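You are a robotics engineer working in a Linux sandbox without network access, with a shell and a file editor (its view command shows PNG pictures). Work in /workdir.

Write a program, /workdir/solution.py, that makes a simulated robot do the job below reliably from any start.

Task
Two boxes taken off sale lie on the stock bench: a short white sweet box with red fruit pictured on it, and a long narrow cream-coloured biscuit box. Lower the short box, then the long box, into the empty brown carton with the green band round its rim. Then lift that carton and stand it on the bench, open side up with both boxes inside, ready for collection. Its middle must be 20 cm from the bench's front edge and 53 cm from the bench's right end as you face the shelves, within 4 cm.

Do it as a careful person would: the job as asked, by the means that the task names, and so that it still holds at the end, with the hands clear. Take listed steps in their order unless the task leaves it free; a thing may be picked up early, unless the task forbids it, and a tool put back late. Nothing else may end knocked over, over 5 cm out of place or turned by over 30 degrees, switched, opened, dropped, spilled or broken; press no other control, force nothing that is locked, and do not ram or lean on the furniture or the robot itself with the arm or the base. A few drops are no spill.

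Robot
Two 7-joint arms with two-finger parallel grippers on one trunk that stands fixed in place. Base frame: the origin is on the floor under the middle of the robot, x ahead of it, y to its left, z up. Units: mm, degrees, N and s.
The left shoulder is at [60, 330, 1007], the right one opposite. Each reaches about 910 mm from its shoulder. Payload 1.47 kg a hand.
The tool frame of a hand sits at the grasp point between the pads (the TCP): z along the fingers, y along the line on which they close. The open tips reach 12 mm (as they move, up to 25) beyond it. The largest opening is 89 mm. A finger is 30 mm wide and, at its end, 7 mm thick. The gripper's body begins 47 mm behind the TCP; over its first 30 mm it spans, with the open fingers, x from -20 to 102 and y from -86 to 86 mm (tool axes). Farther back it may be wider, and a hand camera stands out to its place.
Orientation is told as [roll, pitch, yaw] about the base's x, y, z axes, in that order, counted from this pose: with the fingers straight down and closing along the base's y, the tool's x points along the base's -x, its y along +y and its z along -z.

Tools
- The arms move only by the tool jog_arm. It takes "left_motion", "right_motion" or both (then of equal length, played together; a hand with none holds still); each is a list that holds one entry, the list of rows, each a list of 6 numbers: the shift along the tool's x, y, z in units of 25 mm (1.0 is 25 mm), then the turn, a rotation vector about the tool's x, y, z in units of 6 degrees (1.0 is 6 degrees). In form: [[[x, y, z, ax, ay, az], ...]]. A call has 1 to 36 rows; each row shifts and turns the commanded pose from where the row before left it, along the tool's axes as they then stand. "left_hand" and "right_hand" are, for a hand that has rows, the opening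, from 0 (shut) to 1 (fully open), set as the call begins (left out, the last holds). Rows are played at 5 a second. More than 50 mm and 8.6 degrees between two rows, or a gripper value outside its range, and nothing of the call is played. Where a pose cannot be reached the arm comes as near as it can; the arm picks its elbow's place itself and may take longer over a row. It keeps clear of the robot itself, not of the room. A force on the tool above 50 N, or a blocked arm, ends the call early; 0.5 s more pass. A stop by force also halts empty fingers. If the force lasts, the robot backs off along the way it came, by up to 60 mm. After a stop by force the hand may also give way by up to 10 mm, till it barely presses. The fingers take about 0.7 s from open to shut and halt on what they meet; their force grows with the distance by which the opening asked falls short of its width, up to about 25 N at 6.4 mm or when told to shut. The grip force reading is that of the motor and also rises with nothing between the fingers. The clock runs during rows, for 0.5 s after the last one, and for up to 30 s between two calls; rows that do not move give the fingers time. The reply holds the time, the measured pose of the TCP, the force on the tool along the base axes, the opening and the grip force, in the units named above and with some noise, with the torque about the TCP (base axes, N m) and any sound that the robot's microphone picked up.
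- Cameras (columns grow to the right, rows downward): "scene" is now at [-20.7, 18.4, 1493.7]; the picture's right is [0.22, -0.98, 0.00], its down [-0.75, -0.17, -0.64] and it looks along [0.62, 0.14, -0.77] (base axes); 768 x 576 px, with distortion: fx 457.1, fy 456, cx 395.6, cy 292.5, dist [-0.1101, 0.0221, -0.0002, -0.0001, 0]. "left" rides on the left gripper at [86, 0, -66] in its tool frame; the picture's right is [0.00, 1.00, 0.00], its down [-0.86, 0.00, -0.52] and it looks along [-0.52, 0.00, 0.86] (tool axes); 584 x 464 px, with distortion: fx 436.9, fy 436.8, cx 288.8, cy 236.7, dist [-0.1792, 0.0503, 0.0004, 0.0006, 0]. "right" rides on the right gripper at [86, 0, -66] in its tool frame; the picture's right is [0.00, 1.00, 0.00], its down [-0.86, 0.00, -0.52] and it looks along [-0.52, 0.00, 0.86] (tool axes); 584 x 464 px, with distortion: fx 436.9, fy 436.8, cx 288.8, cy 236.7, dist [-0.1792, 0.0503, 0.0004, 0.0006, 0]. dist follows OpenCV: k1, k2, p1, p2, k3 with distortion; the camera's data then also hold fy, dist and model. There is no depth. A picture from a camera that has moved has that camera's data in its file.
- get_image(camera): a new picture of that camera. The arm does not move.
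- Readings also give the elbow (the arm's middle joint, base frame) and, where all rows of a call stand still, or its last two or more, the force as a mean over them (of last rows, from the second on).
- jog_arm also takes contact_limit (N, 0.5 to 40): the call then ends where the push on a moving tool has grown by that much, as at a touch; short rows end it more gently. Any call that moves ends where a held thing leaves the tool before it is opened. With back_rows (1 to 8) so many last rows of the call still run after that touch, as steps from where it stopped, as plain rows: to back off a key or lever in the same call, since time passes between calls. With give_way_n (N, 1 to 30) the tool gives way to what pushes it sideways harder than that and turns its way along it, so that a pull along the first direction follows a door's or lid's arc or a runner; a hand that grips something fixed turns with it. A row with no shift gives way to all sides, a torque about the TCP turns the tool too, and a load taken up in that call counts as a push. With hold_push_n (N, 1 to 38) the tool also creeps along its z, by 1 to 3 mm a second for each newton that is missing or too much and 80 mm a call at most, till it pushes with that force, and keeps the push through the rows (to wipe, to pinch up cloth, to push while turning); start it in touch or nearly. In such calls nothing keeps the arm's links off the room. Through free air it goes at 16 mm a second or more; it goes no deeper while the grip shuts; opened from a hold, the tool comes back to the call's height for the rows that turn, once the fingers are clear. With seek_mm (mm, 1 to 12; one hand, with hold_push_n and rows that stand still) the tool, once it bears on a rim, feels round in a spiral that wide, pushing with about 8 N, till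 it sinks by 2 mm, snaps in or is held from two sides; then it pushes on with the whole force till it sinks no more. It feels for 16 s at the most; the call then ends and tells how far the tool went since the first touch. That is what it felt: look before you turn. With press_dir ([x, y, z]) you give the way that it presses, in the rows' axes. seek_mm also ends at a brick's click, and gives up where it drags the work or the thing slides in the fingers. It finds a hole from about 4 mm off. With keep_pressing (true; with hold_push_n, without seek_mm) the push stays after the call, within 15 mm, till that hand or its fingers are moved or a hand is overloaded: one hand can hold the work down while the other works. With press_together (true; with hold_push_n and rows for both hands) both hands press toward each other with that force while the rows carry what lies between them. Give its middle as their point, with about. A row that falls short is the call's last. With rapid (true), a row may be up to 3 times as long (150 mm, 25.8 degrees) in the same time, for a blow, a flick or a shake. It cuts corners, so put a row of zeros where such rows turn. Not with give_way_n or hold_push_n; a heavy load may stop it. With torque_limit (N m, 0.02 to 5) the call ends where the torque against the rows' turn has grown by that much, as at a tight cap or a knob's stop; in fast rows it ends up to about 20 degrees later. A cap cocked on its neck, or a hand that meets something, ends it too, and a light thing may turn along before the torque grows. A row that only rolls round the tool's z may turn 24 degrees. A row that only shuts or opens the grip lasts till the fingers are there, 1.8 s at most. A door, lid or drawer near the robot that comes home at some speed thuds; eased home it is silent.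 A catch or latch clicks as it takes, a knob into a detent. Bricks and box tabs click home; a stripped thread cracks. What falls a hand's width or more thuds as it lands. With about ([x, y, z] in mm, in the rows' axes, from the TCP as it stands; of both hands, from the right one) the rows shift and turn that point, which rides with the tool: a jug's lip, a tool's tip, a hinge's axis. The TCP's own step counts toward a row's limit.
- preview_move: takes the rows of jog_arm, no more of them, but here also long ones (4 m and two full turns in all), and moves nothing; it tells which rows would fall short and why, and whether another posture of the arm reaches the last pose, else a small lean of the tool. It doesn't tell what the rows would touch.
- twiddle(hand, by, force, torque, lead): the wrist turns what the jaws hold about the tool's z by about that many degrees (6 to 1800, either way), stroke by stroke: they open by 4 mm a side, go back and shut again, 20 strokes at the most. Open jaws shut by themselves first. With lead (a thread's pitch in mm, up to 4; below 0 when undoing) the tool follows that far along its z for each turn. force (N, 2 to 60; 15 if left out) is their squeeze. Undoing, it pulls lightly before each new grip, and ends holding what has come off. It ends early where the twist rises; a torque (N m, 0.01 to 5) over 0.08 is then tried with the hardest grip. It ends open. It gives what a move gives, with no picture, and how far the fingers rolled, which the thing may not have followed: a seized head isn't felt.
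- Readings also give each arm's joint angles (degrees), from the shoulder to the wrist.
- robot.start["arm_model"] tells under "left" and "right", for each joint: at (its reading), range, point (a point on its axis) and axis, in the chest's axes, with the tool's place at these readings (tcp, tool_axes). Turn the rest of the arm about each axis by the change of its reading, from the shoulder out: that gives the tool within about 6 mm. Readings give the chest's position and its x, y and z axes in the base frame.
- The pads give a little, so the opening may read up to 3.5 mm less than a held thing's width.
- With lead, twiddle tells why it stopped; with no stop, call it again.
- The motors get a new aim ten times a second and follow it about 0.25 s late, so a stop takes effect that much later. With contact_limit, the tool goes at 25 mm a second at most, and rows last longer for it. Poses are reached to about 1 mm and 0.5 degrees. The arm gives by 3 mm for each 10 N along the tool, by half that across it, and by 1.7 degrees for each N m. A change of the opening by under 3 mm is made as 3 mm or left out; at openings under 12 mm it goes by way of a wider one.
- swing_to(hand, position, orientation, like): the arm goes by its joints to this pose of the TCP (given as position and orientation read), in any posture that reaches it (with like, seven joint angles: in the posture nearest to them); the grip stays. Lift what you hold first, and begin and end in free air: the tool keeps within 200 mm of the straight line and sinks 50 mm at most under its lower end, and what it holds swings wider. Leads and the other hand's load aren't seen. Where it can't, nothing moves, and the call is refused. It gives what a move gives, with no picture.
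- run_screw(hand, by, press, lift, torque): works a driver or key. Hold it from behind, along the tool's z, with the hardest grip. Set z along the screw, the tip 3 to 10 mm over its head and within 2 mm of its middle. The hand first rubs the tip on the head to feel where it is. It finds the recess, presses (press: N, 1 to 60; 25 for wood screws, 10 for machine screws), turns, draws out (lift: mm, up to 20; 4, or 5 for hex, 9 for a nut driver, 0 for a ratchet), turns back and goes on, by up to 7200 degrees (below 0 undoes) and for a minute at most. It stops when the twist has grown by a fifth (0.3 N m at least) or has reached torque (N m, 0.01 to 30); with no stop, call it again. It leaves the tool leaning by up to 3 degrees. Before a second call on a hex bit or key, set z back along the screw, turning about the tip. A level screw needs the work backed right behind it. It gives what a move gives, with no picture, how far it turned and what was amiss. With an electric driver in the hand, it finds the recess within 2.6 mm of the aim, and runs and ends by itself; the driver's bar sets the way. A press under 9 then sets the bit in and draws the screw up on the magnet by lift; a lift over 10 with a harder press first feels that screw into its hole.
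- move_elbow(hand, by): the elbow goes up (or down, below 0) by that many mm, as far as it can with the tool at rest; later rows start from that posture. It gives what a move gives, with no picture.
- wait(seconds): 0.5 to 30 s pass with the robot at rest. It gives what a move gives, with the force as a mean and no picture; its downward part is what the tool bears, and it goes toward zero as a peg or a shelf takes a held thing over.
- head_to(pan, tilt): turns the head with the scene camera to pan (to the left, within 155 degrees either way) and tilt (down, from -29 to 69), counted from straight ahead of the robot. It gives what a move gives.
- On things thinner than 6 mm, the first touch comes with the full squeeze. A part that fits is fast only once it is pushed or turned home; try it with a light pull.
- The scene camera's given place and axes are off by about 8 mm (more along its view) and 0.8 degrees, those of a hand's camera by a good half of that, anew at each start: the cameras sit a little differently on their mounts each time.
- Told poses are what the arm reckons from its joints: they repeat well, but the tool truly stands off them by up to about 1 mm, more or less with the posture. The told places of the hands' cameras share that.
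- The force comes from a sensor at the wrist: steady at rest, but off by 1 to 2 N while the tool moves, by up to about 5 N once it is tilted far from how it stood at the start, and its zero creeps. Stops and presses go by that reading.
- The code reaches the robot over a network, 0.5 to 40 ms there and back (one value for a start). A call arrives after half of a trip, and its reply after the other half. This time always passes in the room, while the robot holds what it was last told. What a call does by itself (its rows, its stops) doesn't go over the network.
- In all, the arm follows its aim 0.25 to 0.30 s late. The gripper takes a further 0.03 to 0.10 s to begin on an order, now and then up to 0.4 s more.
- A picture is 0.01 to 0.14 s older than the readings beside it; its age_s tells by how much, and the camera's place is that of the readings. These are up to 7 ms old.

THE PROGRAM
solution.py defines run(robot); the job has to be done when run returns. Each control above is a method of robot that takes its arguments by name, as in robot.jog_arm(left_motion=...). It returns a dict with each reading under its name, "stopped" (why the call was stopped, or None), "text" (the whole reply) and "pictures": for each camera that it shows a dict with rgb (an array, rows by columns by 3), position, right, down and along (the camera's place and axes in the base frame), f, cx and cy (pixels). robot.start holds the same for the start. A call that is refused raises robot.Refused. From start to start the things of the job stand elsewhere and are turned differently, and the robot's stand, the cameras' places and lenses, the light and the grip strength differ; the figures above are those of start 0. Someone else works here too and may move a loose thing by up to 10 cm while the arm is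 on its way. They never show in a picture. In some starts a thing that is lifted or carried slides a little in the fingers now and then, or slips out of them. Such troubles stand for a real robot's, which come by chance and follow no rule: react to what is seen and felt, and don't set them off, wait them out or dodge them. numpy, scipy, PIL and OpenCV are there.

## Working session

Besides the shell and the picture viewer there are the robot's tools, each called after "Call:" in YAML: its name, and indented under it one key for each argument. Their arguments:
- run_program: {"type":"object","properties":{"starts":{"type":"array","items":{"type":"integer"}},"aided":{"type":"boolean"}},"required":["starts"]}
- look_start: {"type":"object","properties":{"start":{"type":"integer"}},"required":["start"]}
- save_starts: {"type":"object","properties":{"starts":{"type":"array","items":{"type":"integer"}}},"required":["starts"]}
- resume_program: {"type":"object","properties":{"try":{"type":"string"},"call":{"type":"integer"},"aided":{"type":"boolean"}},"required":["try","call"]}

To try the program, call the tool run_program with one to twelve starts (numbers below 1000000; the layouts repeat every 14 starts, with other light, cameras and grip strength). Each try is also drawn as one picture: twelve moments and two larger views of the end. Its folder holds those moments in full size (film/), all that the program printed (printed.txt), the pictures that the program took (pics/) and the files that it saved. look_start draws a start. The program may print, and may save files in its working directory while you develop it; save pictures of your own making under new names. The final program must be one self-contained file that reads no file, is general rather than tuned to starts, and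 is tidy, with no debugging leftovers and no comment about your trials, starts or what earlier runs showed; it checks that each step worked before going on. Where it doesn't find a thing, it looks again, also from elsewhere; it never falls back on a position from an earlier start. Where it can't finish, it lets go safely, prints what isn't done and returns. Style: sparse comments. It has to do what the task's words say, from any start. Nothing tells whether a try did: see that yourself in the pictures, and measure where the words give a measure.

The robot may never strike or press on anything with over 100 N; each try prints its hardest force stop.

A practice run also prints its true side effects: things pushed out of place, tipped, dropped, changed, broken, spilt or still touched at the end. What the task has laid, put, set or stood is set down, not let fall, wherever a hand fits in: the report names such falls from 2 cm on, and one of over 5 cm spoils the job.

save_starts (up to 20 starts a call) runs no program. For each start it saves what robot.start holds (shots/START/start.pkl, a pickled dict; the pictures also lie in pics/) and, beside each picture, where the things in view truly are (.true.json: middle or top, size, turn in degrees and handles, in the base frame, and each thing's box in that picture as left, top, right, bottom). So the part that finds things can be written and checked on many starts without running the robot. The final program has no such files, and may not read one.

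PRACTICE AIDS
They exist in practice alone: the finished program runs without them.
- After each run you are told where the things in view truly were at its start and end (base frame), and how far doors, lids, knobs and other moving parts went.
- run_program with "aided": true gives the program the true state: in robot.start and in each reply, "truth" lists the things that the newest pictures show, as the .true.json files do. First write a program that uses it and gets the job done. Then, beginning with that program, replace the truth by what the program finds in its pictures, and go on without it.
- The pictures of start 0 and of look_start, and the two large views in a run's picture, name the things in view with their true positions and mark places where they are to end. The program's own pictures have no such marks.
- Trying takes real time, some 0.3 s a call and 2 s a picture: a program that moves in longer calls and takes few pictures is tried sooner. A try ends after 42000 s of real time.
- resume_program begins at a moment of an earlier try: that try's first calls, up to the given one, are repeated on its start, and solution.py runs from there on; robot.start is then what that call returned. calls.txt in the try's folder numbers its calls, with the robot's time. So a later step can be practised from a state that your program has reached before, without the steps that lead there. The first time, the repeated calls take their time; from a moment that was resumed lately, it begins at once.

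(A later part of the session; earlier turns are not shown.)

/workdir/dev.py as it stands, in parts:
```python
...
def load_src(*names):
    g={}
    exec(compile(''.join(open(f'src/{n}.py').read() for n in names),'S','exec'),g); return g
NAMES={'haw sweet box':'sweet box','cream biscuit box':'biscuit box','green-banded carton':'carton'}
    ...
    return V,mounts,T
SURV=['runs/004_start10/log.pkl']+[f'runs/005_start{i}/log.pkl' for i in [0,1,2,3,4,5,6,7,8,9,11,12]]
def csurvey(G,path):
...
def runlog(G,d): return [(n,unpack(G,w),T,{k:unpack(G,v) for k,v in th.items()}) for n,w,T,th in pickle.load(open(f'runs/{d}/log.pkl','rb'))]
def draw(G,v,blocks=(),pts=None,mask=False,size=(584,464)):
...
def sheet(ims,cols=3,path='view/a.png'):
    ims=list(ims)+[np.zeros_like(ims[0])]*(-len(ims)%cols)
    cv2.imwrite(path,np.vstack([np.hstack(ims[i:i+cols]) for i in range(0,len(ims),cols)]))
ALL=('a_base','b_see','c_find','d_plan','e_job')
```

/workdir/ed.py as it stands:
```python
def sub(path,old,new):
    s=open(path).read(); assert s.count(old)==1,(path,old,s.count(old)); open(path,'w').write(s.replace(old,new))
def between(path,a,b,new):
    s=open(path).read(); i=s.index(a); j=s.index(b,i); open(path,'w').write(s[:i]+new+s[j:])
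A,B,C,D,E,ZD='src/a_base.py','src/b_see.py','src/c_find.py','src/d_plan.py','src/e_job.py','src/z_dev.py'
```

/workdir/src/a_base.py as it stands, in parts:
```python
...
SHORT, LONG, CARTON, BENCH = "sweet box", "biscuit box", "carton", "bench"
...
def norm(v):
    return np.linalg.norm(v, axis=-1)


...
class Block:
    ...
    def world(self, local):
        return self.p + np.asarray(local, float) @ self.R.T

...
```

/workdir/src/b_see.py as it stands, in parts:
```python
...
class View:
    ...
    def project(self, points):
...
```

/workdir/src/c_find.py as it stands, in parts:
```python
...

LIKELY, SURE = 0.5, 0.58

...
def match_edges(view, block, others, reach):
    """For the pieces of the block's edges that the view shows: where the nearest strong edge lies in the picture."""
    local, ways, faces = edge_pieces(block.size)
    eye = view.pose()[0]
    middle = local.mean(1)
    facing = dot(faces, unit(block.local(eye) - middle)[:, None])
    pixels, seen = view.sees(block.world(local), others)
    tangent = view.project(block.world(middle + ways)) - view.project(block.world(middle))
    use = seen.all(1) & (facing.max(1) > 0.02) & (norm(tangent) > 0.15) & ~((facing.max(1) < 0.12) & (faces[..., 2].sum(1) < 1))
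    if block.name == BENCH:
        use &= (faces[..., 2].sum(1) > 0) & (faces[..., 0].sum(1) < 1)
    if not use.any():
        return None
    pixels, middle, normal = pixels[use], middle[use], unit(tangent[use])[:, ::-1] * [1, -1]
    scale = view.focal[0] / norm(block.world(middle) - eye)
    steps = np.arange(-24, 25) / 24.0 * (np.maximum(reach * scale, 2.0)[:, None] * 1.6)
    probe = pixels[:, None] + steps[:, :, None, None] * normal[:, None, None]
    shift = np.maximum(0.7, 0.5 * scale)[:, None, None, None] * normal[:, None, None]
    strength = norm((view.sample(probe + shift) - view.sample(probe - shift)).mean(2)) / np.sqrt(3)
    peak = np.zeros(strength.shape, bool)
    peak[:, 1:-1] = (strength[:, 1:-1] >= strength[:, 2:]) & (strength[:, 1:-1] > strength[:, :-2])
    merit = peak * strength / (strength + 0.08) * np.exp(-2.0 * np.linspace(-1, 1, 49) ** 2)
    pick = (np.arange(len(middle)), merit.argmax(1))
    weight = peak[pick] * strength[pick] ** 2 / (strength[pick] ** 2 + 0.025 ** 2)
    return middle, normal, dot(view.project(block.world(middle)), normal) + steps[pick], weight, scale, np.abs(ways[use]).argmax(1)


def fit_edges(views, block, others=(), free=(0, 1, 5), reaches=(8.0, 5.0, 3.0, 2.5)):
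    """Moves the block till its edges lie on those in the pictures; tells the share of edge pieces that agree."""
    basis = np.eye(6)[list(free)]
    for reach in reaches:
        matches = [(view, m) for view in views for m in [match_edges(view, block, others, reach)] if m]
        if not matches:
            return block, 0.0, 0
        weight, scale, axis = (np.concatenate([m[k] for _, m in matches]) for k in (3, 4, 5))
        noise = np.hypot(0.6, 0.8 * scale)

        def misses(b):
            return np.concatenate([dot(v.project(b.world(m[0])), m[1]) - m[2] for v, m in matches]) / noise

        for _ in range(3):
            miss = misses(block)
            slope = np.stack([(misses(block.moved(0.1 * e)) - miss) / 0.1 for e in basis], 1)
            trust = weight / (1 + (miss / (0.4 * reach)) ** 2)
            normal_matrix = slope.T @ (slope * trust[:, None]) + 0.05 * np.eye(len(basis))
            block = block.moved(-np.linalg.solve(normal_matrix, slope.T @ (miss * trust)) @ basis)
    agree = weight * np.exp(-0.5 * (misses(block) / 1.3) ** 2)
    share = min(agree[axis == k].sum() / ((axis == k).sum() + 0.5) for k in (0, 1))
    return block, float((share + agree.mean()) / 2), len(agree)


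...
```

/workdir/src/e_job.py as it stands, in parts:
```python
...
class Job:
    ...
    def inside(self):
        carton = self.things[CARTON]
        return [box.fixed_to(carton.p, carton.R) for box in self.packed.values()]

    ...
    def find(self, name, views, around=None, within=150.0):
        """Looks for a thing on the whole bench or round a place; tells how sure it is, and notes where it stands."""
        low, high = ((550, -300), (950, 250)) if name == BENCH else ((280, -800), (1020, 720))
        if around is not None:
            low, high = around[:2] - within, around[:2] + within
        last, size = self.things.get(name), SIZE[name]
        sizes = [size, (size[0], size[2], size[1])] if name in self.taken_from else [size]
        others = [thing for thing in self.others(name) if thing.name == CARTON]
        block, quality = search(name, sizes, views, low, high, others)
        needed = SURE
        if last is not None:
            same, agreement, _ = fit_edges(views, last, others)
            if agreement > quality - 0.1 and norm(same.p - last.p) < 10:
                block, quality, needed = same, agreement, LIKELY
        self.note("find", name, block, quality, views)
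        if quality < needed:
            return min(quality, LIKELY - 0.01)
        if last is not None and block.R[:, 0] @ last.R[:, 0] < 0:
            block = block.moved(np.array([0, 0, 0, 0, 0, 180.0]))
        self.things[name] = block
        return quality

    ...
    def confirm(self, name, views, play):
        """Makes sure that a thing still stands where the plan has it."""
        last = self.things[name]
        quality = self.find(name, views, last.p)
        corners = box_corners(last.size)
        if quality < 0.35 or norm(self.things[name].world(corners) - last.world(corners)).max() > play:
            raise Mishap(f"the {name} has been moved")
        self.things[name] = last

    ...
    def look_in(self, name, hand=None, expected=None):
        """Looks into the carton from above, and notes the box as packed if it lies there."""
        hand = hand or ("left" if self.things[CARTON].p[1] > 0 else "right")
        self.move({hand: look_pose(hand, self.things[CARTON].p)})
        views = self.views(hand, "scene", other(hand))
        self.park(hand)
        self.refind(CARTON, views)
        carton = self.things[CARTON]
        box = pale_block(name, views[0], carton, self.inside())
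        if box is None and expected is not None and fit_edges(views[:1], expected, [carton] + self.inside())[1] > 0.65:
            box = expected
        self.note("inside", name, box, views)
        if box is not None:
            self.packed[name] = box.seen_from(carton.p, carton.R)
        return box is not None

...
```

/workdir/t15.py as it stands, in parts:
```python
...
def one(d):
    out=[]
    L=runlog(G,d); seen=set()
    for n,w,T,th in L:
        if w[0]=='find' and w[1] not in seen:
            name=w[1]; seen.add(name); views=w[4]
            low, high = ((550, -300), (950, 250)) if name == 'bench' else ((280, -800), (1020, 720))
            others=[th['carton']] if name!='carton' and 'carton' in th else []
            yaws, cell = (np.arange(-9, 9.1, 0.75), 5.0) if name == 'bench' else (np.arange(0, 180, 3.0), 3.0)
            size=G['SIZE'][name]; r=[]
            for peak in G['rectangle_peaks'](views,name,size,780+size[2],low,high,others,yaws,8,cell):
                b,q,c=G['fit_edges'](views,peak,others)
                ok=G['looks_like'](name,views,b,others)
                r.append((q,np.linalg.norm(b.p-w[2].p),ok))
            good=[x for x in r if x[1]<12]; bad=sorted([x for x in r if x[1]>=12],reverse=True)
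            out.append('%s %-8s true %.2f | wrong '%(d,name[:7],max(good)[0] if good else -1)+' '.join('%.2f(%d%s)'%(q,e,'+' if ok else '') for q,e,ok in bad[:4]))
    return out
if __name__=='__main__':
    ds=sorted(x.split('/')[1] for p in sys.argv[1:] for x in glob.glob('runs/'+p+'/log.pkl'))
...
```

Call:
run_program:
  starts: [15,18,19,23,17,22]
  aided: true

```text
start 15: the program ran to its end; ended at 14 s after 14 calls; force stops 0; side effects: none; picture: runs/020_start15/film.png
truly, at the start (base frame, mm): haw sweet box middle [633.0, -165.0, 805.0], turned -60.0 degrees; green-banded carton middle [610.0, 92.0, 900.0], turned -107.0 degrees; cream biscuit box middle [452.0, 470.0, 803.0], turned -105.0 degrees; stock bench top [767.0, 0.0, 780.0], turned -90.0 degrees
truly, at the end (base frame, mm): haw sweet box middle [633.0, -165.0, 805.0], turned -60.0 degrees; green-banded carton middle [610.0, 92.0, 900.0], turned -107.0 degrees; cream biscuit box middle [452.0, 470.0, 803.0], turned -105.0 degrees; stock bench top [767.0, 0.0, 780.0], turned -90.0 degrees; front flap of the carton of toast middle [799.0, -525.0, 1086.0], turned to 9.0 degrees (shut -90.0, open 60.0)
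truly, parts that move: front flap of the carton of toast turns from -90 (shut) to 60 (open) degrees: 9 at the start, 9 to 9 on the way, 9 at the end
Done: both boxes lie in the carton, and it stands ready for collection.

start 18: the program ran to its end; ended at 14 s after 14 calls; force stops 0; side effects: none; picture: runs/020_start18/film.png
truly, at the start (base frame, mm): haw sweet box middle [738.0, -215.0, 805.0], turned -127.0 degrees; green-banded carton middle [458.0, 29.0, 900.0], turned -3.0 degrees; cream biscuit box middle [405.0, 397.0, 803.0], turned -87.0 degrees
truly, at the end (base frame, mm): haw sweet box middle [738.0, -215.0, 805.0], turned -127.0 degrees; green-banded carton middle [458.0, 29.0, 900.0], turned -3.0 degrees; cream biscuit box middle [405.0, 397.0, 803.0], turned -87.0 degrees; stock bench top [717.0, -50.0, 780.0], turned -90.0 degrees; front flap of the carton of toast middle [749.0, -575.0, 1086.0], turned to 9.0 degrees (shut -90.0, open 60.0); surface spray trigger middle [648.0, 610.0, 1005.0], turned to -0.0 degrees (shut 0.0, open 20.0)
truly, parts that move: surface spray trigger turns from 0 (shut) to 20 (open) degrees: -0 at the start, -0 to -0 on the way, -0 at the end; left flap of the carton of toast turns from -90 (shut) to 60 (open) degrees: 5 at the start, 5 to 5 on the way, 5 at the end; front flap of the carton of toast turns from -90 (shut) to 60 (open) degrees: 9 at the start, 9 to 9 on the way, 9 at the end
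Done: both boxes lie in the carton, and it stands ready for collection.

start 19: the program ran to its end; ended at 15 s after 14 calls; force stops 0; side effects: none; picture: runs/020_start19/film.png
truly, at the start (base frame, mm): haw sweet box middle [756.0, -274.0, 805.0], turned -92.0 degrees; green-banded carton middle [562.0, -29.0, 900.0], turned 64.0 degrees; cream biscuit box middle [487.0, 327.0, 803.0], turned 35.0 degrees
truly, at the end (base frame, mm): haw sweet box middle [756.0, -274.0, 805.0], turned -92.0 degrees; green-banded carton middle [562.0, -29.0, 900.0], turned 64.0 degrees; cream biscuit box middle [487.0, 327.0, 803.0], turned 35.0 degrees; stock bench top [767.0, -100.0, 780.0], turned -90.0 degrees; surface spray trigger middle [698.0, 560.0, 1005.0], turned to -0.0 degrees (shut 0.0, open 20.0)
truly, parts that move: surface spray trigger turns from 0 (shut) to 20 (open) degrees: -0 at the start, -0 to -0 on the way, -0 at the end; front flap of the carton of toast turns from -90 (shut) to 60 (open) degrees: 9 at the start, 9 to 9 on the way, 9 at the end
Done: both boxes lie in the carton, and it stands ready for collection.

start 23: the program ran to its end; ended at 14 s after 14 calls; force stops 0; side effects: none; picture: runs/020_start23/film.png
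truly, at the start (base frame, mm): haw sweet box middle [517.0, -416.0, 805.0], turned 179.0 degrees; green-banded carton middle [589.0, -94.0, 900.0], turned 153.0 degrees; cream biscuit box middle [499.0, 211.0, 803.0], turned -158.0 degrees; stock bench top [767.0, -100.0, 780.0], turned -90.0 degrees
truly, at the end (base frame, mm): haw sweet box middle [517.0, -416.0, 805.0], turned 179.0 degrees; green-banded carton middle [589.0, -94.0, 900.0], turned 153.0 degrees; cream biscuit box middle [499.0, 211.0, 803.0], turned -158.0 degrees; stock bench top [767.0, -100.0, 780.0], turned -90.0 degrees; surface spray trigger middle [698.0, 560.0, 1005.0], turned to -0.0 degrees (shut 0.0, open 20.0)
truly, parts that move: surface spray trigger turns from 0 (shut) to 20 (open) degrees: -0 at the start, -0 to -0 on the way, -0 at the end; front flap of the carton of toast turns from -90 (shut) to 60 (open) degrees: 9 at the start, 9 to 9 on the way, 9 at the end
Done: both boxes lie in the carton, and it stands ready for collection.

start 17: the program ran to its end; ended at 16 s after 14 calls; force stops 0; side effects: none; picture: runs/020_start17/film.png
truly, at the start (base frame, mm): haw sweet box middle [698.0, -406.0, 805.0], turned 79.0 degrees; green-banded carton middle [556.0, 91.0, 900.0], turned 93.0 degrees; cream biscuit box middle [571.0, 365.0, 803.0], turned -162.0 degrees
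truly, at the end (base frame, mm): haw sweet box middle [698.0, -406.0, 805.0], turned 79.0 degrees; green-banded carton middle [556.0, 91.0, 900.0], turned 93.0 degrees; cream biscuit box middle [571.0, 365.0, 803.0], turned -162.0 degrees; stock bench top [768.0, 0.0, 780.0], turned -90.0 degrees; front flap of the carton of toast middle [799.0, -525.0, 1086.0], turned to 9.0 degrees (shut -90.0, open 60.0)
truly, parts that move: front flap of the carton of toast turns from -90 (shut) to 60 (open) degrees: 9 at the start, 9 to 9 on the way, 9 at the end
Done: both boxes lie in the carton, and it stands ready for collection.

start 22: the program ran to its end; ended at 15 s after 14 calls; force stops 0; side effects: none; picture: runs/020_start22/film.png
truly, at the start (base frame, mm): haw sweet box middle [505.0, -379.0, 805.0], turned 136.0 degrees; green-banded carton middle [550.0, -10.0, 900.0], turned 65.0 degrees; cream biscuit box middle [605.0, 269.0, 803.0], turned 1.0 degrees; stock bench top [718.0, 0.0, 780.0], turned -90.0 degrees
truly, at the end (base frame, mm): haw sweet box middle [505.0, -379.0, 805.0], turned 136.0 degrees; green-banded carton middle [550.0, -10.0, 900.0], turned 65.0 degrees; cream biscuit box middle [605.0, 269.0, 803.0], turned 1.0 degrees; stock bench top [718.0, 0.0, 780.0], turned -90.0 degrees; front flap of the carton of toast middle [749.0, -525.0, 1086.0], turned to 9.0 degrees (shut -90.0, open 60.0); surface spray trigger middle [648.0, 660.0, 1005.0], turned to -0.0 degrees (shut 0.0, open 20.0)
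truly, parts that move: front flap of the carton of toast turns from -90 (shut) to 60 (open) degrees: 9 at the start, 9 to 9 on the way, 9 at the end; left flap of the carton of toast turns from -90 (shut) to 60 (open) degrees: 5 at the start, 5 to 5 on the way, 5 at the end; surface spray trigger turns from 0 (shut) to 20 (open) degrees: -0 at the start, -0 to -0 on the way, -0 at the end
Done: both boxes lie in the carton, and it stands ready for collection.
```

```bash
cd /workdir && export OMP_NUM_THREADS=1 OPENBLAS_NUM_THREADS=1; python3 t15.py '020_*'; cat > t16.py <<'E'
from dev import *
import sys
G=load_src(*ALL)
for n,w,T,th in runlog(G,sys.argv[1]):
    if w[0]=='find' and w[1]=='bench':
        sheet([draw(G,v,[w[2]]) for v in w[4]],3); break
E
python3 t16.py 020_start19
```

```text
020_start15 bench    true 0.58 | wrong 0.44(48+) 0.43(72+) 0.41(203+) 0.38(173+)
020_start17 bench    true 0.69 | wrong 0.53(202+) 0.41(49+) 0.38(76+) 0.36(171+)
020_start18 bench    true 0.64 | wrong 0.55(153+) 0.42(130+) 0.41(31+) 0.40(31+)
020_start19 bench    true 0.56 | wrong 0.50(203+) 0.47(78+) 0.38(49+) 0.35(284+)
020_start22 bench    true 0.64 | wrong 0.55(153+) 0.46(128+) 0.45(45+) 0.41(75+)
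020_start23 bench    true 0.56 | wrong 0.46(202+) 0.44(88+) 0.43(172+) 0.42(279+)
020_start15 biscuit  true 0.83 | wrong 0.51(16+) 0.42(650) 0.41(480+) 0.39(336+)
020_start17 biscuit  true 0.79 | wrong 0.55(18+) 0.51(796) 0.42(405+) 0.41(771)
020_start18 biscuit  true 0.81 | wrong 0.52(49+) 0.49(18+) 0.49(665) 0.48(729)
020_start19 biscuit  true 0.88 | wrong 0.60(18+) 0.60(18+) 0.51(48+) 0.48(675)
020_start22 biscuit  true 0.82 | wrong 0.62(794) 0.51(36+) 0.51(18+) 0.49(48+)
020_start23 biscuit  true 0.83 | wrong 0.46(27+) 0.40(662) 0.39(226+) 0.37(445+)
020_start15 carton   true 0.74 | wrong 0.50(28+) 0.43(14+) 0.43(29+) 0.42(24+)
020_start17 carton   true 0.74 | wrong 0.46(28) 0.45(14+) 0.42(28) 0.42(19+)
020_start18 carton   true 0.77 | wrong 0.49(26) 0.45(25+) 0.37(15) 0.36(34)
020_start19 carton   true 0.78 | wrong 0.48(28+) 0.48(21+) 0.46(22+) 0.41(33+)
020_start22 carton   true 0.82 | wrong 0.49(18+) 0.48(28+) 0.47(28+) 0.45(30+)
020_start23 carton   true 0.60 | wrong 0.45(32) 0.44(29) 0.43(31+) 0.38(30)
020_start15 sweet b  true 0.79 | wrong 0.54(668) 0.51(684) 0.47(627) 0.47(19+)
020_start17 sweet b  true 0.77 | wrong 0.53(18+) 0.49(786) 0.48(782) 0.46(23+)
020_start18 sweet b  true 0.77 | wrong 0.50(23+) 0.49(17+) 0.44(710) 0.43(665)
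020_start19 sweet b  true 0.81 | wrong 0.56(14+) 0.53(19+) 0.48(23+) 0.48(652)
020_start22 sweet b  true 0.88 | wrong 0.51(915) 0.46(330+) 0.43(651) 0.41(663)
020_start23 sweet b  true 0.80 | wrong 0.55(20+) 0.51(613) 0.48(638) 0.47(630)
```

View /workdir/view/a.png

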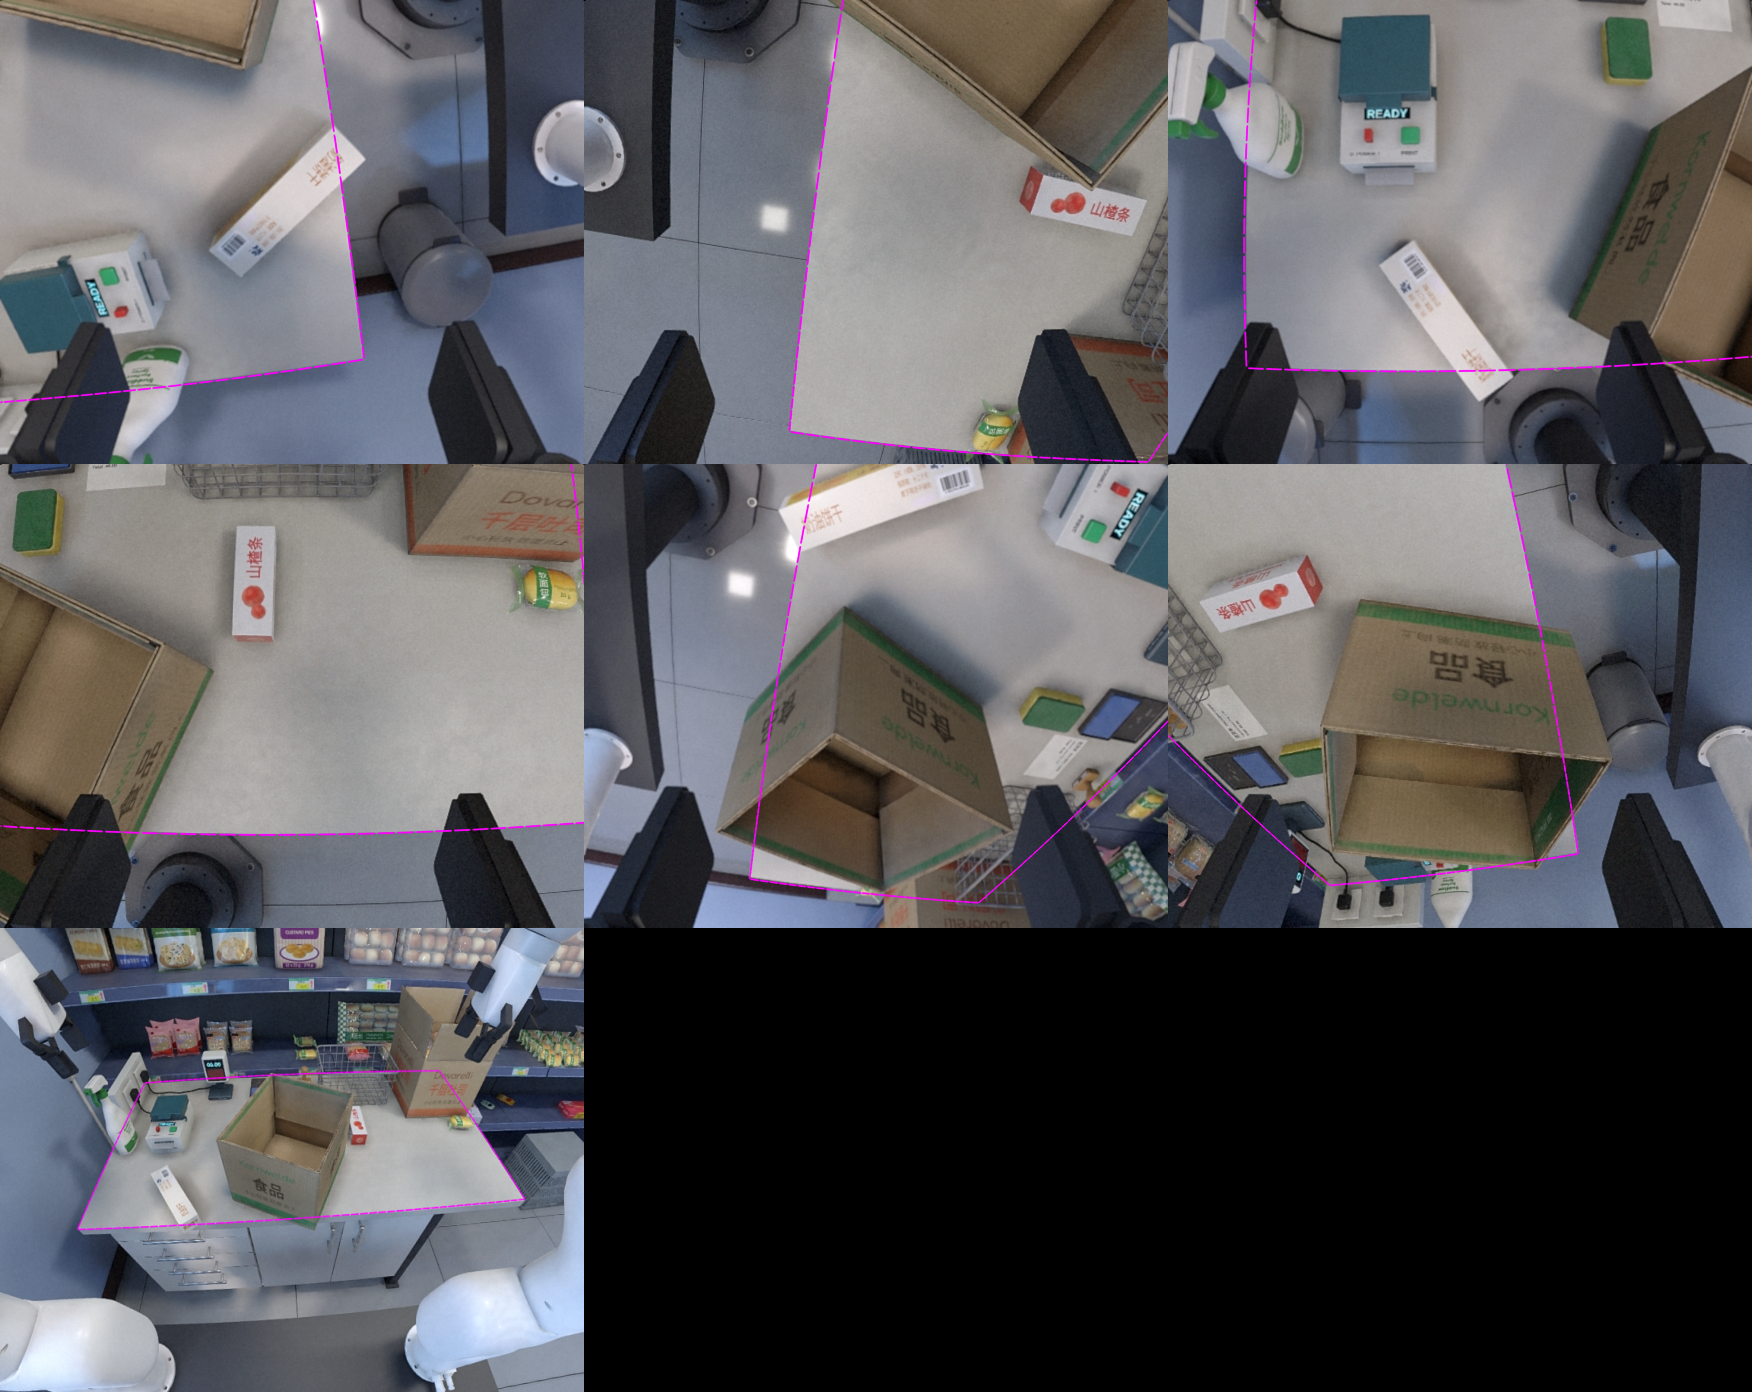

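```bash
cd /workdir && export OMP_NUM_THREADS=1 OPENBLAS_NUM_THREADS=1; python3 - <<'E'
from ed import *
sub(C,"""    if block.name == BENCH:
        use &= (faces[..., 2].sum(1) > 0) & (faces[..., 0].sum(1) < 1)
""","""    kind = np.abs(ways).argmax(1)
    if block.name == BENCH:  # only its front half, with the two ends told apart
        use &= (faces[..., 2].sum(1) > 0) & (middle[:, 0] < 0)
        kind = np.where(kind == 0, middle[:, 1] > 0, 2)
""")
sub(C,"steps[pick], weight, scale, np.abs(ways[use]).argmax(1)","steps[pick], weight, scale, kind[use]")
sub(C,"weight, scale, axis = (","weight, scale, kind = (")
sub(C,"min(agree[axis == k].sum() / ((axis == k).sum() + 0.5) for k in (0, 1))","min(agree[kind == k].sum() / ((kind == k).sum() + 0.5) for k in (0, 1))")
E
sed -i "s/if w\[0\]=='find' and w\[1\] not in seen:/if w[0]=='find' and w[1] not in seen and w[1][:3] in ONLY:/; s/^def one/import os; ONLY=os.environ.get('ONLY','ben car swe bis')\ndef one/" t15.py
sed -i "s/'%s %-8s true %.2f | wrong '%(d,name\[:7\],max(good)\[0\] if good else -1)/'%s %-8s true %.2f (%.1f) | wrong '%(d,name[:7],max(good)[0] if good else -1,max(good)[1] if good else -1)/" t15.py
ONLY=ben python3 t15.py '017_*' '018_*' '019_*' '020_*'
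```

```text
017_start13 bench    true 0.80 (0.0) | wrong 0.46(76+) 0.46(203+) 0.45(71+) 0.43(169+)
017_start2 bench    true 0.78 (0.1) | wrong 0.49(87+) 0.49(196+) 0.41(252+) 0.39(87+)
017_start4 bench    true 0.76 (0.0) | wrong 0.50(152+) 0.48(81+) 0.41(39+) 0.41(76+)
017_start6 bench    true 0.84 (0.0) | wrong 0.55(169+) 0.52(202+) 0.42(73+) 0.41(46+)
017_start9 bench    true 0.80 (0.0) | wrong 0.54(87+) 0.54(204+) 0.48(172+) 0.43(85+)
018_start12 bench    true 0.76 (0.1) | wrong 0.46(203+) 0.44(78+) 0.44(173+) 0.40(111+)
018_start9 bench    true 0.81 (0.0) | wrong 0.54(203+) 0.53(86+) 0.50(175+) 0.43(86+)
019_start16 bench    true 0.75 (0.1) | wrong 0.43(84+) 0.43(74+) 0.39(105+) 0.39(198+)
019_start20 bench    true 0.71 (0.0) | wrong 0.45(203+) 0.44(71+) 0.42(54+) 0.39(172+)
019_start21 bench    true 0.83 (0.1) | wrong 0.55(203+) 0.45(79+) 0.42(26+) 0.41(122+)
019_start25 bench    true 0.78 (0.1) | wrong 0.50(83+) 0.43(199+) 0.40(276+) 0.35(30+)
020_start15 bench    true 0.55 (0.5) | wrong 0.42(73+) 0.40(52+) 0.35(26+) 0.31(29+)
020_start17 bench    true 0.80 (0.0) | wrong 0.54(202+) 0.49(82+) 0.45(171+) 0.35(49+)
020_start18 bench    true 0.79 (0.1) | wrong 0.64(31+) 0.60(153+) 0.59(80+) 0.54(61+)
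020_start19 bench    true 0.67 (0.1) | wrong 0.44(203+) 0.40(79+) 0.37(92+) 0.36(31+)
020_start22 bench    true 0.66 (0.2) | wrong 0.53(153+) 0.46(31+) 0.43(91+) 0.42(78+)
020_start23 bench    true 0.45 (0.4) | wrong 0.42(85+) 0.39(47+) 0.36(202+) 0.33(173+)
```

```bash
cd /workdir && export OMP_NUM_THREADS=1; cat > t16.py <<'E'
from dev import *
import sys
np.set_printoptions(precision=1,suppress=True,linewidth=200)
G=load_src(*ALL)
for d in sys.argv[1:]:
  for n,w,T,th in runlog(G,d):
    if w[0]=='find' and w[1]=='bench':
        print(d,w[2].p,{v.camera:v.mount for v in w[4]})
        for v in w[4]:
            m=G['match_edges'](v,w[2],[th['carton']],6.0)
            if m:
                miss=G['dot'](v.project(w[2].world(m[0])),m[1])-m[2]
                print('  ',v.camera,*['| k%d n%d miss %.1f+-%.1f w%.2f'%(k,(m[5]==k).sum(),np.median(miss[m[5]==k]),np.std(miss[m[5]==k]),m[3][m[5]==k].mean()) for k in range(3) if (m[5]==k).any()])
        sheet([draw(G,v,[w[2]]) for v in w[4]],3); break
E
python3 t16.py 020_start15 020_start23
```

```text
020_start15 [770.4  15.7 780. ] {'left': array([-0.2,  0.1, -0.5, -1.1, -0.9,  6. ]), 'right': array([  0.2,   0.2,  -0. ,   6.6,   0.9, -14.5]), 'scene': array([-0.4, -0.1, -0.8,  1.1, -2.9, 12.2])}
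   left | k1 n13 miss 0.9+-0.7 w0.91 | k2 n21 miss 0.3+-0.8 w0.97
   right | k0 n13 miss -1.3+-0.4 w0.99 | k2 n21 miss 0.0+-0.6 w0.96
   left | k1 n13 miss 0.7+-0.8 w0.85 | k2 n16 miss 0.1+-1.6 w0.96
   right | k0 n13 miss -2.9+-0.1 w0.98 | k2 n15 miss 0.0+-0.2 w0.98
   left | k0 n13 miss 2.2+-0.6 w0.99 | k2 n36 miss 0.0+-0.3 w0.98
   right | k1 n3 miss -0.4+-0.1 w0.80 | k2 n37 miss 0.0+-0.7 w0.94
   scene | k0 n13 miss -0.3+-0.4 w1.00 | k1 n13 miss 0.1+-0.1 w0.91 | k2 n50 miss -0.1+-0.5 w0.98
020_start23 [770.7 -80.4 780. ] {'left': array([ 0. , -0.1,  0.1, -4.9,  1.7,  1.5]), 'right': array([ 0.2, -0.1,  0. ,  4.5,  3.2, -4.4]), 'scene': array([-0.5, -0.5, -0.5, -3.4, -3. , 11.4])}
   left | k1 n13 miss 0.5+-0.7 w0.94 | k2 n18 miss -0.3+-0.7 w0.87
   right | k0 n13 miss -2.3+-0.2 w0.98 | k2 n20 miss -0.3+-0.4 w0.97
   left | k1 n10 miss 0.8+-0.7 w0.82 | k2 n15 miss 0.0+-1.0 w0.88
   right | k2 n14 miss 0.1+-0.6 w0.98
   left | k0 n3 miss 1.1+-0.1 w1.00 | k2 n16 miss 0.0+-1.3 w0.81
   right | k1 n13 miss -0.4+-0.4 w0.94 | k2 n20 miss 0.5+-0.3 w0.93
   scene | k0 n11 miss -1.5+-0.3 w1.00 | k1 n13 miss 0.2+-0.1 w0.94 | k2 n47 miss 0.0+-0.2 w0.96
```

```bash
cd /workdir && export OMP_NUM_THREADS=1 OPENBLAS_NUM_THREADS=1; python3 - <<'E'
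from ed import *
sub(C,"agree = weight * np.exp(-0.5 * (misses(block) / 1.3) ** 2)","agree = weight * np.exp(-0.5 * (misses(block) / (3.0 if block.name == BENCH else 1.3)) ** 2)")
E
ONLY=ben python3 t15.py '017_*' '018_*' '019_*' '020_*'
```

```text
017_start13 bench    true 0.90 (0.0) | wrong 0.60(203+) 0.58(71+) 0.56(169+) 0.53(76+)
017_start2 bench    true 0.89 (0.1) | wrong 0.60(87+) 0.57(196+) 0.54(28+) 0.51(252+)
017_start4 bench    true 0.90 (0.0) | wrong 0.70(152+) 0.67(81+) 0.50(76+) 0.48(39+)
017_start6 bench    true 0.90 (0.0) | wrong 0.64(169+) 0.62(202+) 0.53(29+) 0.50(73+)
017_start9 bench    true 0.89 (0.0) | wrong 0.64(204+) 0.63(87+) 0.59(172+) 0.57(29+)
018_start12 bench    true 0.90 (0.1) | wrong 0.66(203+) 0.63(173+) 0.56(87+) 0.51(78+)
018_start9 bench    true 0.89 (0.0) | wrong 0.65(203+) 0.62(86+) 0.61(175+) 0.58(29+)
019_start16 bench    true 0.90 (0.1) | wrong 0.59(84+) 0.57(198+) 0.51(252+) 0.49(74+)
019_start20 bench    true 0.87 (0.0) | wrong 0.60(203+) 0.59(71+) 0.57(172+) 0.56(54+)
019_start21 bench    true 0.90 (0.1) | wrong 0.66(203+) 0.58(31+) 0.53(79+) 0.47(26+)
019_start25 bench    true 0.89 (0.1) | wrong 0.61(83+) 0.55(199+) 0.54(30+) 0.46(276+)
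020_start15 bench    true 0.77 (0.5) | wrong 0.51(29+) 0.50(73+) 0.49(66+) 0.48(203+)
020_start17 bench    true 0.89 (0.0) | wrong 0.63(202+) 0.61(82+) 0.60(171+) 0.43(79+)
020_start18 bench    true 0.88 (0.1) | wrong 0.72(31+) 0.71(153+) 0.68(80+) 0.64(61+)
020_start19 bench    true 0.87 (0.1) | wrong 0.62(203+) 0.58(31+) 0.56(92+) 0.54(165+)
020_start22 bench    true 0.85 (0.2) | wrong 0.73(153+) 0.65(31+) 0.61(91+) 0.57(55+)
020_start23 bench    true 0.75 (0.4) | wrong 0.58(202+) 0.54(173+) 0.49(83+) 0.49(85+)
```

```bash
cd /workdir && export OMP_NUM_THREADS=1 OPENBLAS_NUM_THREADS=1; cat > t17.py <<'E'
from dev import *
import sys, multiprocessing as mp
src=''.join(open(f'src/{n}.py').read() for n in ALL)
Gs={}
for tol in (1.3,2.0):
    g={}; exec(compile(src.replace("3.0 if block.name == BENCH else 1.3",str(tol)),'S','exec'),g); Gs[tol]=g
def one(d):
    out=[]
    for tol,G in Gs.items():
        R={}
        for n,w,T,th in runlog(G,d):
            if w[0]=='find' and w[1]!='bench' and w[2] is not None:
                name=w[1]; views=w[4]; size=G['SIZE'][name]
                others=[th['carton']] if name!='carton' and 'carton' in th else []
                t=G['fit_edges'](views,w[2],others)[1]; bad=[0]
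                for peak in G['rectangle_peaks'](views,name,size,780+size[2],w[2].p[:2]-150,w[2].p[:2]+150,others,np.arange(0,180,3.),4,3.):
                    b,q,c=G['fit_edges'](views,peak,others)
                    if np.linalg.norm(b.p-w[2].p)>12 and G['looks_like'](name,views,b,others): bad.append(q)
                R.setdefault(name,[]).append((t,max(bad)))
        out.append('%s tol %.1f '%(d,tol)+' | '.join('%s min %.2f wrong %.2f gap %.2f'%(k[:3],min(t for t,b in v),max(b for t,b in v),min(t-b for t,b in v)) for k,v in R.items()))
    return out
if __name__=='__main__':
    ds=sorted(x.split('/')[1] for p in sys.argv[1:] for x in glob.glob('runs/'+p+'/log.pkl'))
    with mp.Pool(2) as P: R=sum(P.map(one,ds),[])
    print('\n'.join(R))
E
time python3 t17.py '018_*' '019_*' '020_*'
```

```text
018_start12 tol 1.3 car min 0.74 wrong 0.64 gap 0.15 | swe min 0.81 wrong 0.59 gap 0.28 | bis min 0.81 wrong 0.67 gap 0.14
018_start12 tol 2.0 car min 0.85 wrong 0.73 gap 0.13 | swe min 0.88 wrong 0.66 gap 0.28 | bis min 0.84 wrong 0.71 gap 0.13
018_start9 tol 1.3 car min 0.56 wrong 0.44 gap 0.21 | swe min 0.60 wrong 0.50 gap 0.15 | bis min 0.86 wrong 0.67 gap 0.19
018_start9 tol 2.0 car min 0.69 wrong 0.55 gap 0.23 | swe min 0.72 wrong 0.56 gap 0.19 | bis min 0.87 wrong 0.70 gap 0.17
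019_start16 tol 1.3 car min 0.70 wrong 0.55 gap 0.17 | swe min 0.79 wrong 0.63 gap 0.16 | bis min 0.70 wrong 0.73 gap -0.03
019_start16 tol 2.0 car min 0.77 wrong 0.64 gap 0.20 | swe min 0.82 wrong 0.67 gap 0.14 | bis min 0.77 wrong 0.77 gap 0.01
019_start20 tol 1.3 car min 0.65 wrong 0.61 gap 0.07 | swe min 0.83 wrong 0.61 gap 0.27 | bis min 0.75 wrong 0.62 gap 0.13
019_start20 tol 2.0 car min 0.75 wrong 0.67 gap 0.12 | swe min 0.89 wrong 0.67 gap 0.26 | bis min 0.80 wrong 0.69 gap 0.11
019_start21 tol 1.3 car min 0.68 wrong 0.57 gap 0.18 | swe min 0.75 wrong 0.51 gap 0.29 | bis min 0.68 wrong 0.63 gap 0.05
019_start21 tol 2.0 car min 0.76 wrong 0.66 gap 0.19 | swe min 0.82 wrong 0.55 gap 0.28 | bis min 0.77 wrong 0.70 gap 0.06
019_start25 tol 1.3 car min 0.62 wrong 0.52 gap 0.21 | swe min 0.60 wrong 0.48 gap 0.18 | bis min 0.71 wrong 0.63 gap 0.08
019_start25 tol 2.0 car min 0.73 wrong 0.60 gap 0.23 | swe min 0.71 wrong 0.54 gap 0.21 | bis min 0.79 wrong 0.70 gap 0.09
020_start15 tol 1.3 car min 0.74 wrong 0.54 gap 0.20 | swe min 0.79 wrong 0.47 gap 0.32 | bis min 0.84 wrong 0.52 gap 0.31
020_start15 tol 2.0 car min 0.84 wrong 0.59 gap 0.24 | swe min 0.85 wrong 0.56 gap 0.29 | bis min 0.88 wrong 0.60 gap 0.29
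020_start17 tol 1.3 car min 0.74 wrong 0.47 gap 0.27 | swe min 0.77 wrong 0.54 gap 0.22 | bis min 0.79 wrong 0.55 gap 0.24
020_start17 tol 2.0 car min 0.84 wrong 0.54 gap 0.29 | swe min 0.83 wrong 0.62 gap 0.21 | bis min 0.83 wrong 0.59 gap 0.25
020_start18 tol 1.3 car min 0.76 wrong 0.45 gap 0.31 | swe min 0.78 wrong 0.50 gap 0.28 | bis min 0.81 wrong 0.49 gap 0.32
020_start18 tol 2.0 car min 0.86 wrong 0.51 gap 0.34 | swe min 0.82 wrong 0.57 gap 0.25 | bis min 0.86 wrong 0.54 gap 0.33
020_start19 tol 1.3 car min 0.78 wrong 0.42 gap 0.36 | swe min 0.80 wrong 0.54 gap 0.26 | bis min 0.88 wrong 0.59 gap 0.29
020_start19 tol 2.0 car min 0.85 wrong 0.53 gap 0.32 | swe min 0.87 wrong 0.60 gap 0.27 | bis min 0.91 wrong 0.63 gap 0.28
020_start22 tol 1.3 car min 0.82 wrong 0.48 gap 0.34 | swe min 0.88 wrong 0.43 gap 0.45 | bis min 0.80 wrong 0.51 gap 0.29
020_start22 tol 2.0 car min 0.89 wrong 0.58 gap 0.31 | swe min 0.91 wrong 0.46 gap 0.45 | bis min 0.85 wrong 0.56 gap 0.30
020_start23 tol 1.3 car min 0.60 wrong 0.44 gap 0.17 | swe min 0.80 wrong 0.54 gap 0.26 | bis min 0.83 wrong 0.48 gap 0.35
020_start23 tol 2.0 car min 0.75 wrong 0.53 gap 0.22 | swe min 0.88 wrong 0.61 gap 0.27 | bis min 0.90 wrong 0.51 gap 0.38
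real	0m47.220s
user	1m25.790s
sys	0m1.636s
```

```bash
cd /workdir && export OMP_NUM_THREADS=1 OPENBLAS_NUM_THREADS=1; python3 - <<'E'
from ed import *
sub(C,"3.0 if block.name == BENCH else 1.3","3.0 if block.name == BENCH else 2.0")
sub(C,"LIKELY, SURE = 0.5, 0.58","LIKELY, SURE = 0.55, 0.63")
sub(E,"if quality < 0.35 or norm","if quality < 0.4 or norm")
sub(E,"[carton] + self.inside())[1] > 0.65","[carton] + self.inside())[1] > 0.7")
sub(E,"        needed = SURE\n","        needed = LIKELY if name in (CARTON, BENCH) else SURE\n")
E
sed -n 1,60p runs/019_start17/trace.txt | cut -c1-190; python3 t16.py 020_start17 >/dev/null
```

```text
    #2 t4.9 l [470.6, 230.1, 1250.0] [-0.1, 8.1, 80.0] w88.7 g0.1 F[0.3, 0.6, 0.4] r [470.0, -230.0, 1250.0] [-0.1, 8.0, -80.1] w88.7 g0.1 F[-0.1, 0.0, -0.1] 
    #6 t9.4 l [539.8, 320.0, 1280.3] [-0.1, 33.0, -179.8] w88.7 g0.1 F[-1.1, 0.2, 0.5] r [539.2, -319.9, 1279.9] [-0.2, 33.3, 179.7] w88.7 g0.1 F[-0.1, 0.0, 0.2] 
    #10 t14.1 l [460.0, 370.1, 1260.4] [-0.2, -11.9, -74.9] w88.7 g0.2 F[0.2, 0.8, 0.1] r [460.1, -370.8, 1260.2] [0.0, -12.1, 75.0] w88.7 g0.1 F[-0.1, 0.4, 0.2] 
find carton q0.77 [557.1  92.2 900. ] 3.5 err [1.1 1.2 0. ] 0.5 tilt 0 views 7
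find bench q0.63 [770.5  22.  780. ] 0.1  views 7
find sweet box q0.76 [ 699.1 -404.8  805. ] 169.2 err [1.1 1.2 0. ] 0.2 tilt 0 views 7
find biscuit box q0.82 [570.5 365.8 803. ] 18.1 err [-0.5  0.8  0. ] 0.1 tilt 0 views 7
    #15 t27.4 r [634.6, -397.6, 1297.2] [0.1, 33.6, 173.0] w88.7 g0.0 F[-0.2, 0.2, 0.0] 
    #18 t29.8 r [564.8, -397.7, 1297.7] [0.0, 33.8, 173.5] w88.7 g0.1 F[0.2, -0.1, 0.1] 
    #21 t32.0 r [609.1, -468.3, 1298.3] [0.0, 33.7, 173.5] w88.7 g0.0 F[0.4, -0.4, -0.1] 
find carton q0.79 [556.5  92.5 900. ] 3.7 err [0.5 1.5 0. ] 0.7 tilt 0 views 3
find sweet box q0.79 [ 699.3 -405.4  805. ] 169.3 err [1.3 0.6 0. ] 0.3 tilt 0 views 5
clutter 653
plan left inf 62.6 103.9 [np.float64(0.0), np.float64(0.0)] 74.0
plan right 11.8 58.9 103.9 [np.float64(8.0), np.float64(0.0)] 76.5
    #27 t41.2 r [700.2, -404.0, 1130.2] [7.2, 10.4, 170.1] w76.0 g0.0 F[0.4, -0.2, 0.2] 
    #28 t51.3 r [699.6, -402.6, 892.5] [7.0, 7.9, 170.0] w76.0 g0.1 F[0.2, -0.1, -0.1] 
find sweet box q0.71 [ 697.4 -405.8  805. ] 169.0 err [-0.6  0.2  0. ] -0.0 tilt 0 views 2
    #32 t55.4 r [699.8, -403.8, 849.1] [6.8, 7.9, 170.5] w76.0 g1.2 F[-0.1, 0.0, 2.1] stopped in row 3 (right hand): the force on the tool changed by as much 
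mishap something was in the way
    #33 t56.8 l [460.1, 370.0, 1260.4] [-0.2, -11.9, -75.1] w88.7 g0.0 F[0.2, 0.9, 0.1] r [699.7, -403.3, 849.3] [6.9, 7.9, 170.5] w76.0 g0.1 F[0.1, -0.3, 2.0] 
    #34 t59.7 r [699.1, -403.3, 1090.3] [7.0, 8.0, 170.5] w76.0 g0.0 F[0.5, 0.1, 0.1] 
    #35 t63.1 l [460.3, 369.9, 1260.3] [-0.2, -11.9, -75.1] w88.7 g0.0 F[0.4, 1.1, -0.1] r [460.7, -370.0, 1259.4] [0.1, -12.2, 75.0] w88.7 g0.1 F[0.5, 0.2, -0.3] 
    #37 t70.1 l [471.1, 229.6, 1250.5] [-0.5, 8.1, 80.0] w88.7 g0.1 F[0.4, 0.3, 0.6] r [471.0, -229.6, 1249.8] [0.0, 7.9, -80.0] w88.7 g0.1 F[0.3, -0.2, -0.4] 
    #41 t74.6 l [540.1, 320.0, 1280.5] [0.0, 32.9, 179.9] w88.7 g0.0 F[-0.8, 0.7, 0.4] r [540.1, -320.1, 1280.5] [-0.1, 32.7, 179.7] w88.7 g0.1 F[0.3, 0.1, 0.1] 
    #45 t79.3 l [459.1, 370.0, 1260.4] [0.0, -12.0, -74.9] w88.7 g0.0 F[0.1, 0.8, 0.5] r [460.0, -369.9, 1259.4] [0.1, -12.0, 75.0] w88.7 g0.0 F[0.3, 0.3, 0.1] 
find carton q0.77 [556.9  92.1 900. ] 3.5 err [0.9 1.1 0. ] 0.5 tilt 0 views 7
find bench q0.64 [770.3  21.9 780. ] 0.1  views 7
find sweet box q0.82 [ 686.6 -333.9  805. ] 166.4 err [0.6 1.1 0. ] nan tilt None views 7
find biscuit box q0.81 [570.3 365.7 803. ] 18.1 err [-0.7  0.7  0. ] 0.1 tilt 0 views 7
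    #50 t89.2 r [621.9, -333.3, 1297.0] [0.0, 33.7, 179.7] w88.7 g0.0 F[0.1, 0.1, 0.2] 
    #53 t91.6 r [550.9, -333.0, 1297.5] [-0.1, 33.9, 179.5] w88.7 g0.0 F[0.3, -0.1, 0.5] 
    #56 t94.6 r [597.1, -403.7, 1298.5] [0.5, 33.6, 179.9] w88.7 g0.0 F[0.4, -0.2, 0.0] 
find carton q0.79 [556.5  92.3 900. ] 3.7 err [0.5 1.3 0. ] 0.7 tilt 0 views 3
find sweet box q0.87 [ 687.  -334.2  805. ] 166.4 err [1.  0.8 0. ] nan tilt None views 5
clutter 1364
plan left inf 62.6 103.9 [np.float64(0.0), np.float64(0.0)] 74.0
plan right 2.1 58.9 103.9 [np.float64(8.0), np.float64(0.0)] 74.0
    #62 t103.3 r [686.6, -333.5, 1124.0] [-0.3, 8.0, 166.8] w74.1 g0.1 F[0.5, 0.0, 0.0] 
    #63 t113.2 r [687.9, -334.5, 891.8] [0.1, 8.3, 166.3] w74.1 g0.0 F[0.1, 0.1, 0.4] 
find sweet box q0.79 [ 685.7 -335.1  805. ] 166.0 err [-0.3 -0.1  0. ] nan tilt None views 2
    #67 t118.8 r [687.1, -334.5, 816.8] [0.2, 7.9, 166.3] w74.1 g0.0 F[0.5, 0.3, -0.1] 
    #68 t120.4 r [687.1, -334.7, 817.1] [0.2, 7.9, 166.3] w46.8 g6.8 F[-0.2, 0.0, 2.0] 
grasped 0 0
    #71 t124.7 r [687.4, -336.1, 1095.0] [0.2, 7.9, 166.3] w46.5 g5.6 F[0.0, 0.2, -0.3] 
held [-1.7  0.  11.9] -> [-1.8  0.  12. ] [0.  0.1 0. ] q0.87 err [ 0.4 -0.2  0.1] nan tilt None
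spot 55.3 [-54.  -6. -90.] -90.0
    #74 t133.6 r [503.2, 82.9, 1101.3] [-2.7, 5.4, 93.3] w46.5 g5.9 F[0.7, -0.1, -1.4] 
held [-1.7  0.  11.9] -> [-1.8  0.  12. ] [-0.   0.3 -0. ] q0.85 err [-0.4  0.6  0.4] nan tilt None
find carton q0.81 [556.2  92.4 900. ] 3.6 err [0.2 1.4 0. ] 0.6 tilt 0 views 3
spot 55.2 [-54.  -6. -90.] -90.0
    #81 t140.5 r [502.6, 82.9, 1099.2] [-3.2, 5.4, 93.4] w46.5 g5.9 F[0.1, -0.1, -0.8] 
    #82 t149.7 r [502.3, 83.6, 888.1] [-0.1, 7.3, 93.3] w46.5 g5.4 F[0.1, 0.2, -0.9] 
    #83 t153.3 r [502.5, 82.5, 822.7] [0.0, 7.7, 93.8] w45.9 g5.6 F[0.1, 0.2, -0.9] stopped in row 4 (right hand): the force on the tool changed by as much 
down 0.6 [-0.2 -0.3  0.6]
    #84 t154.9 r [502.4, 82.6, 822.7] [0.0, 7.7, 93.8] w63.9 g0.1 F[0.1, 0.2, -0.3] 
    #85 t158.7 r [503.1, 84.3, 1084.7] [-1.3, 6.8, 93.7] w63.9 g0.0 F[0.1, 0.6, 0.0] 
    #86 t163.4 r [506.6, 49.1, 1297.3] [-0.3, 33.7, -139.9] w63.9 g0.1 F[0.0, 0.2, -0.2] 
    #91 t171.3 r [460.7, -369.2, 1259.7] [-0.1, -11.9, 75.3] w88.7 g0.1 F[0.0, 0.7, 0.0] 
find carton q0.76 [556.4  92.3 900. ] 3.6 err [0.4 1.3 0. ] 0.6 tilt 0 views 3
```

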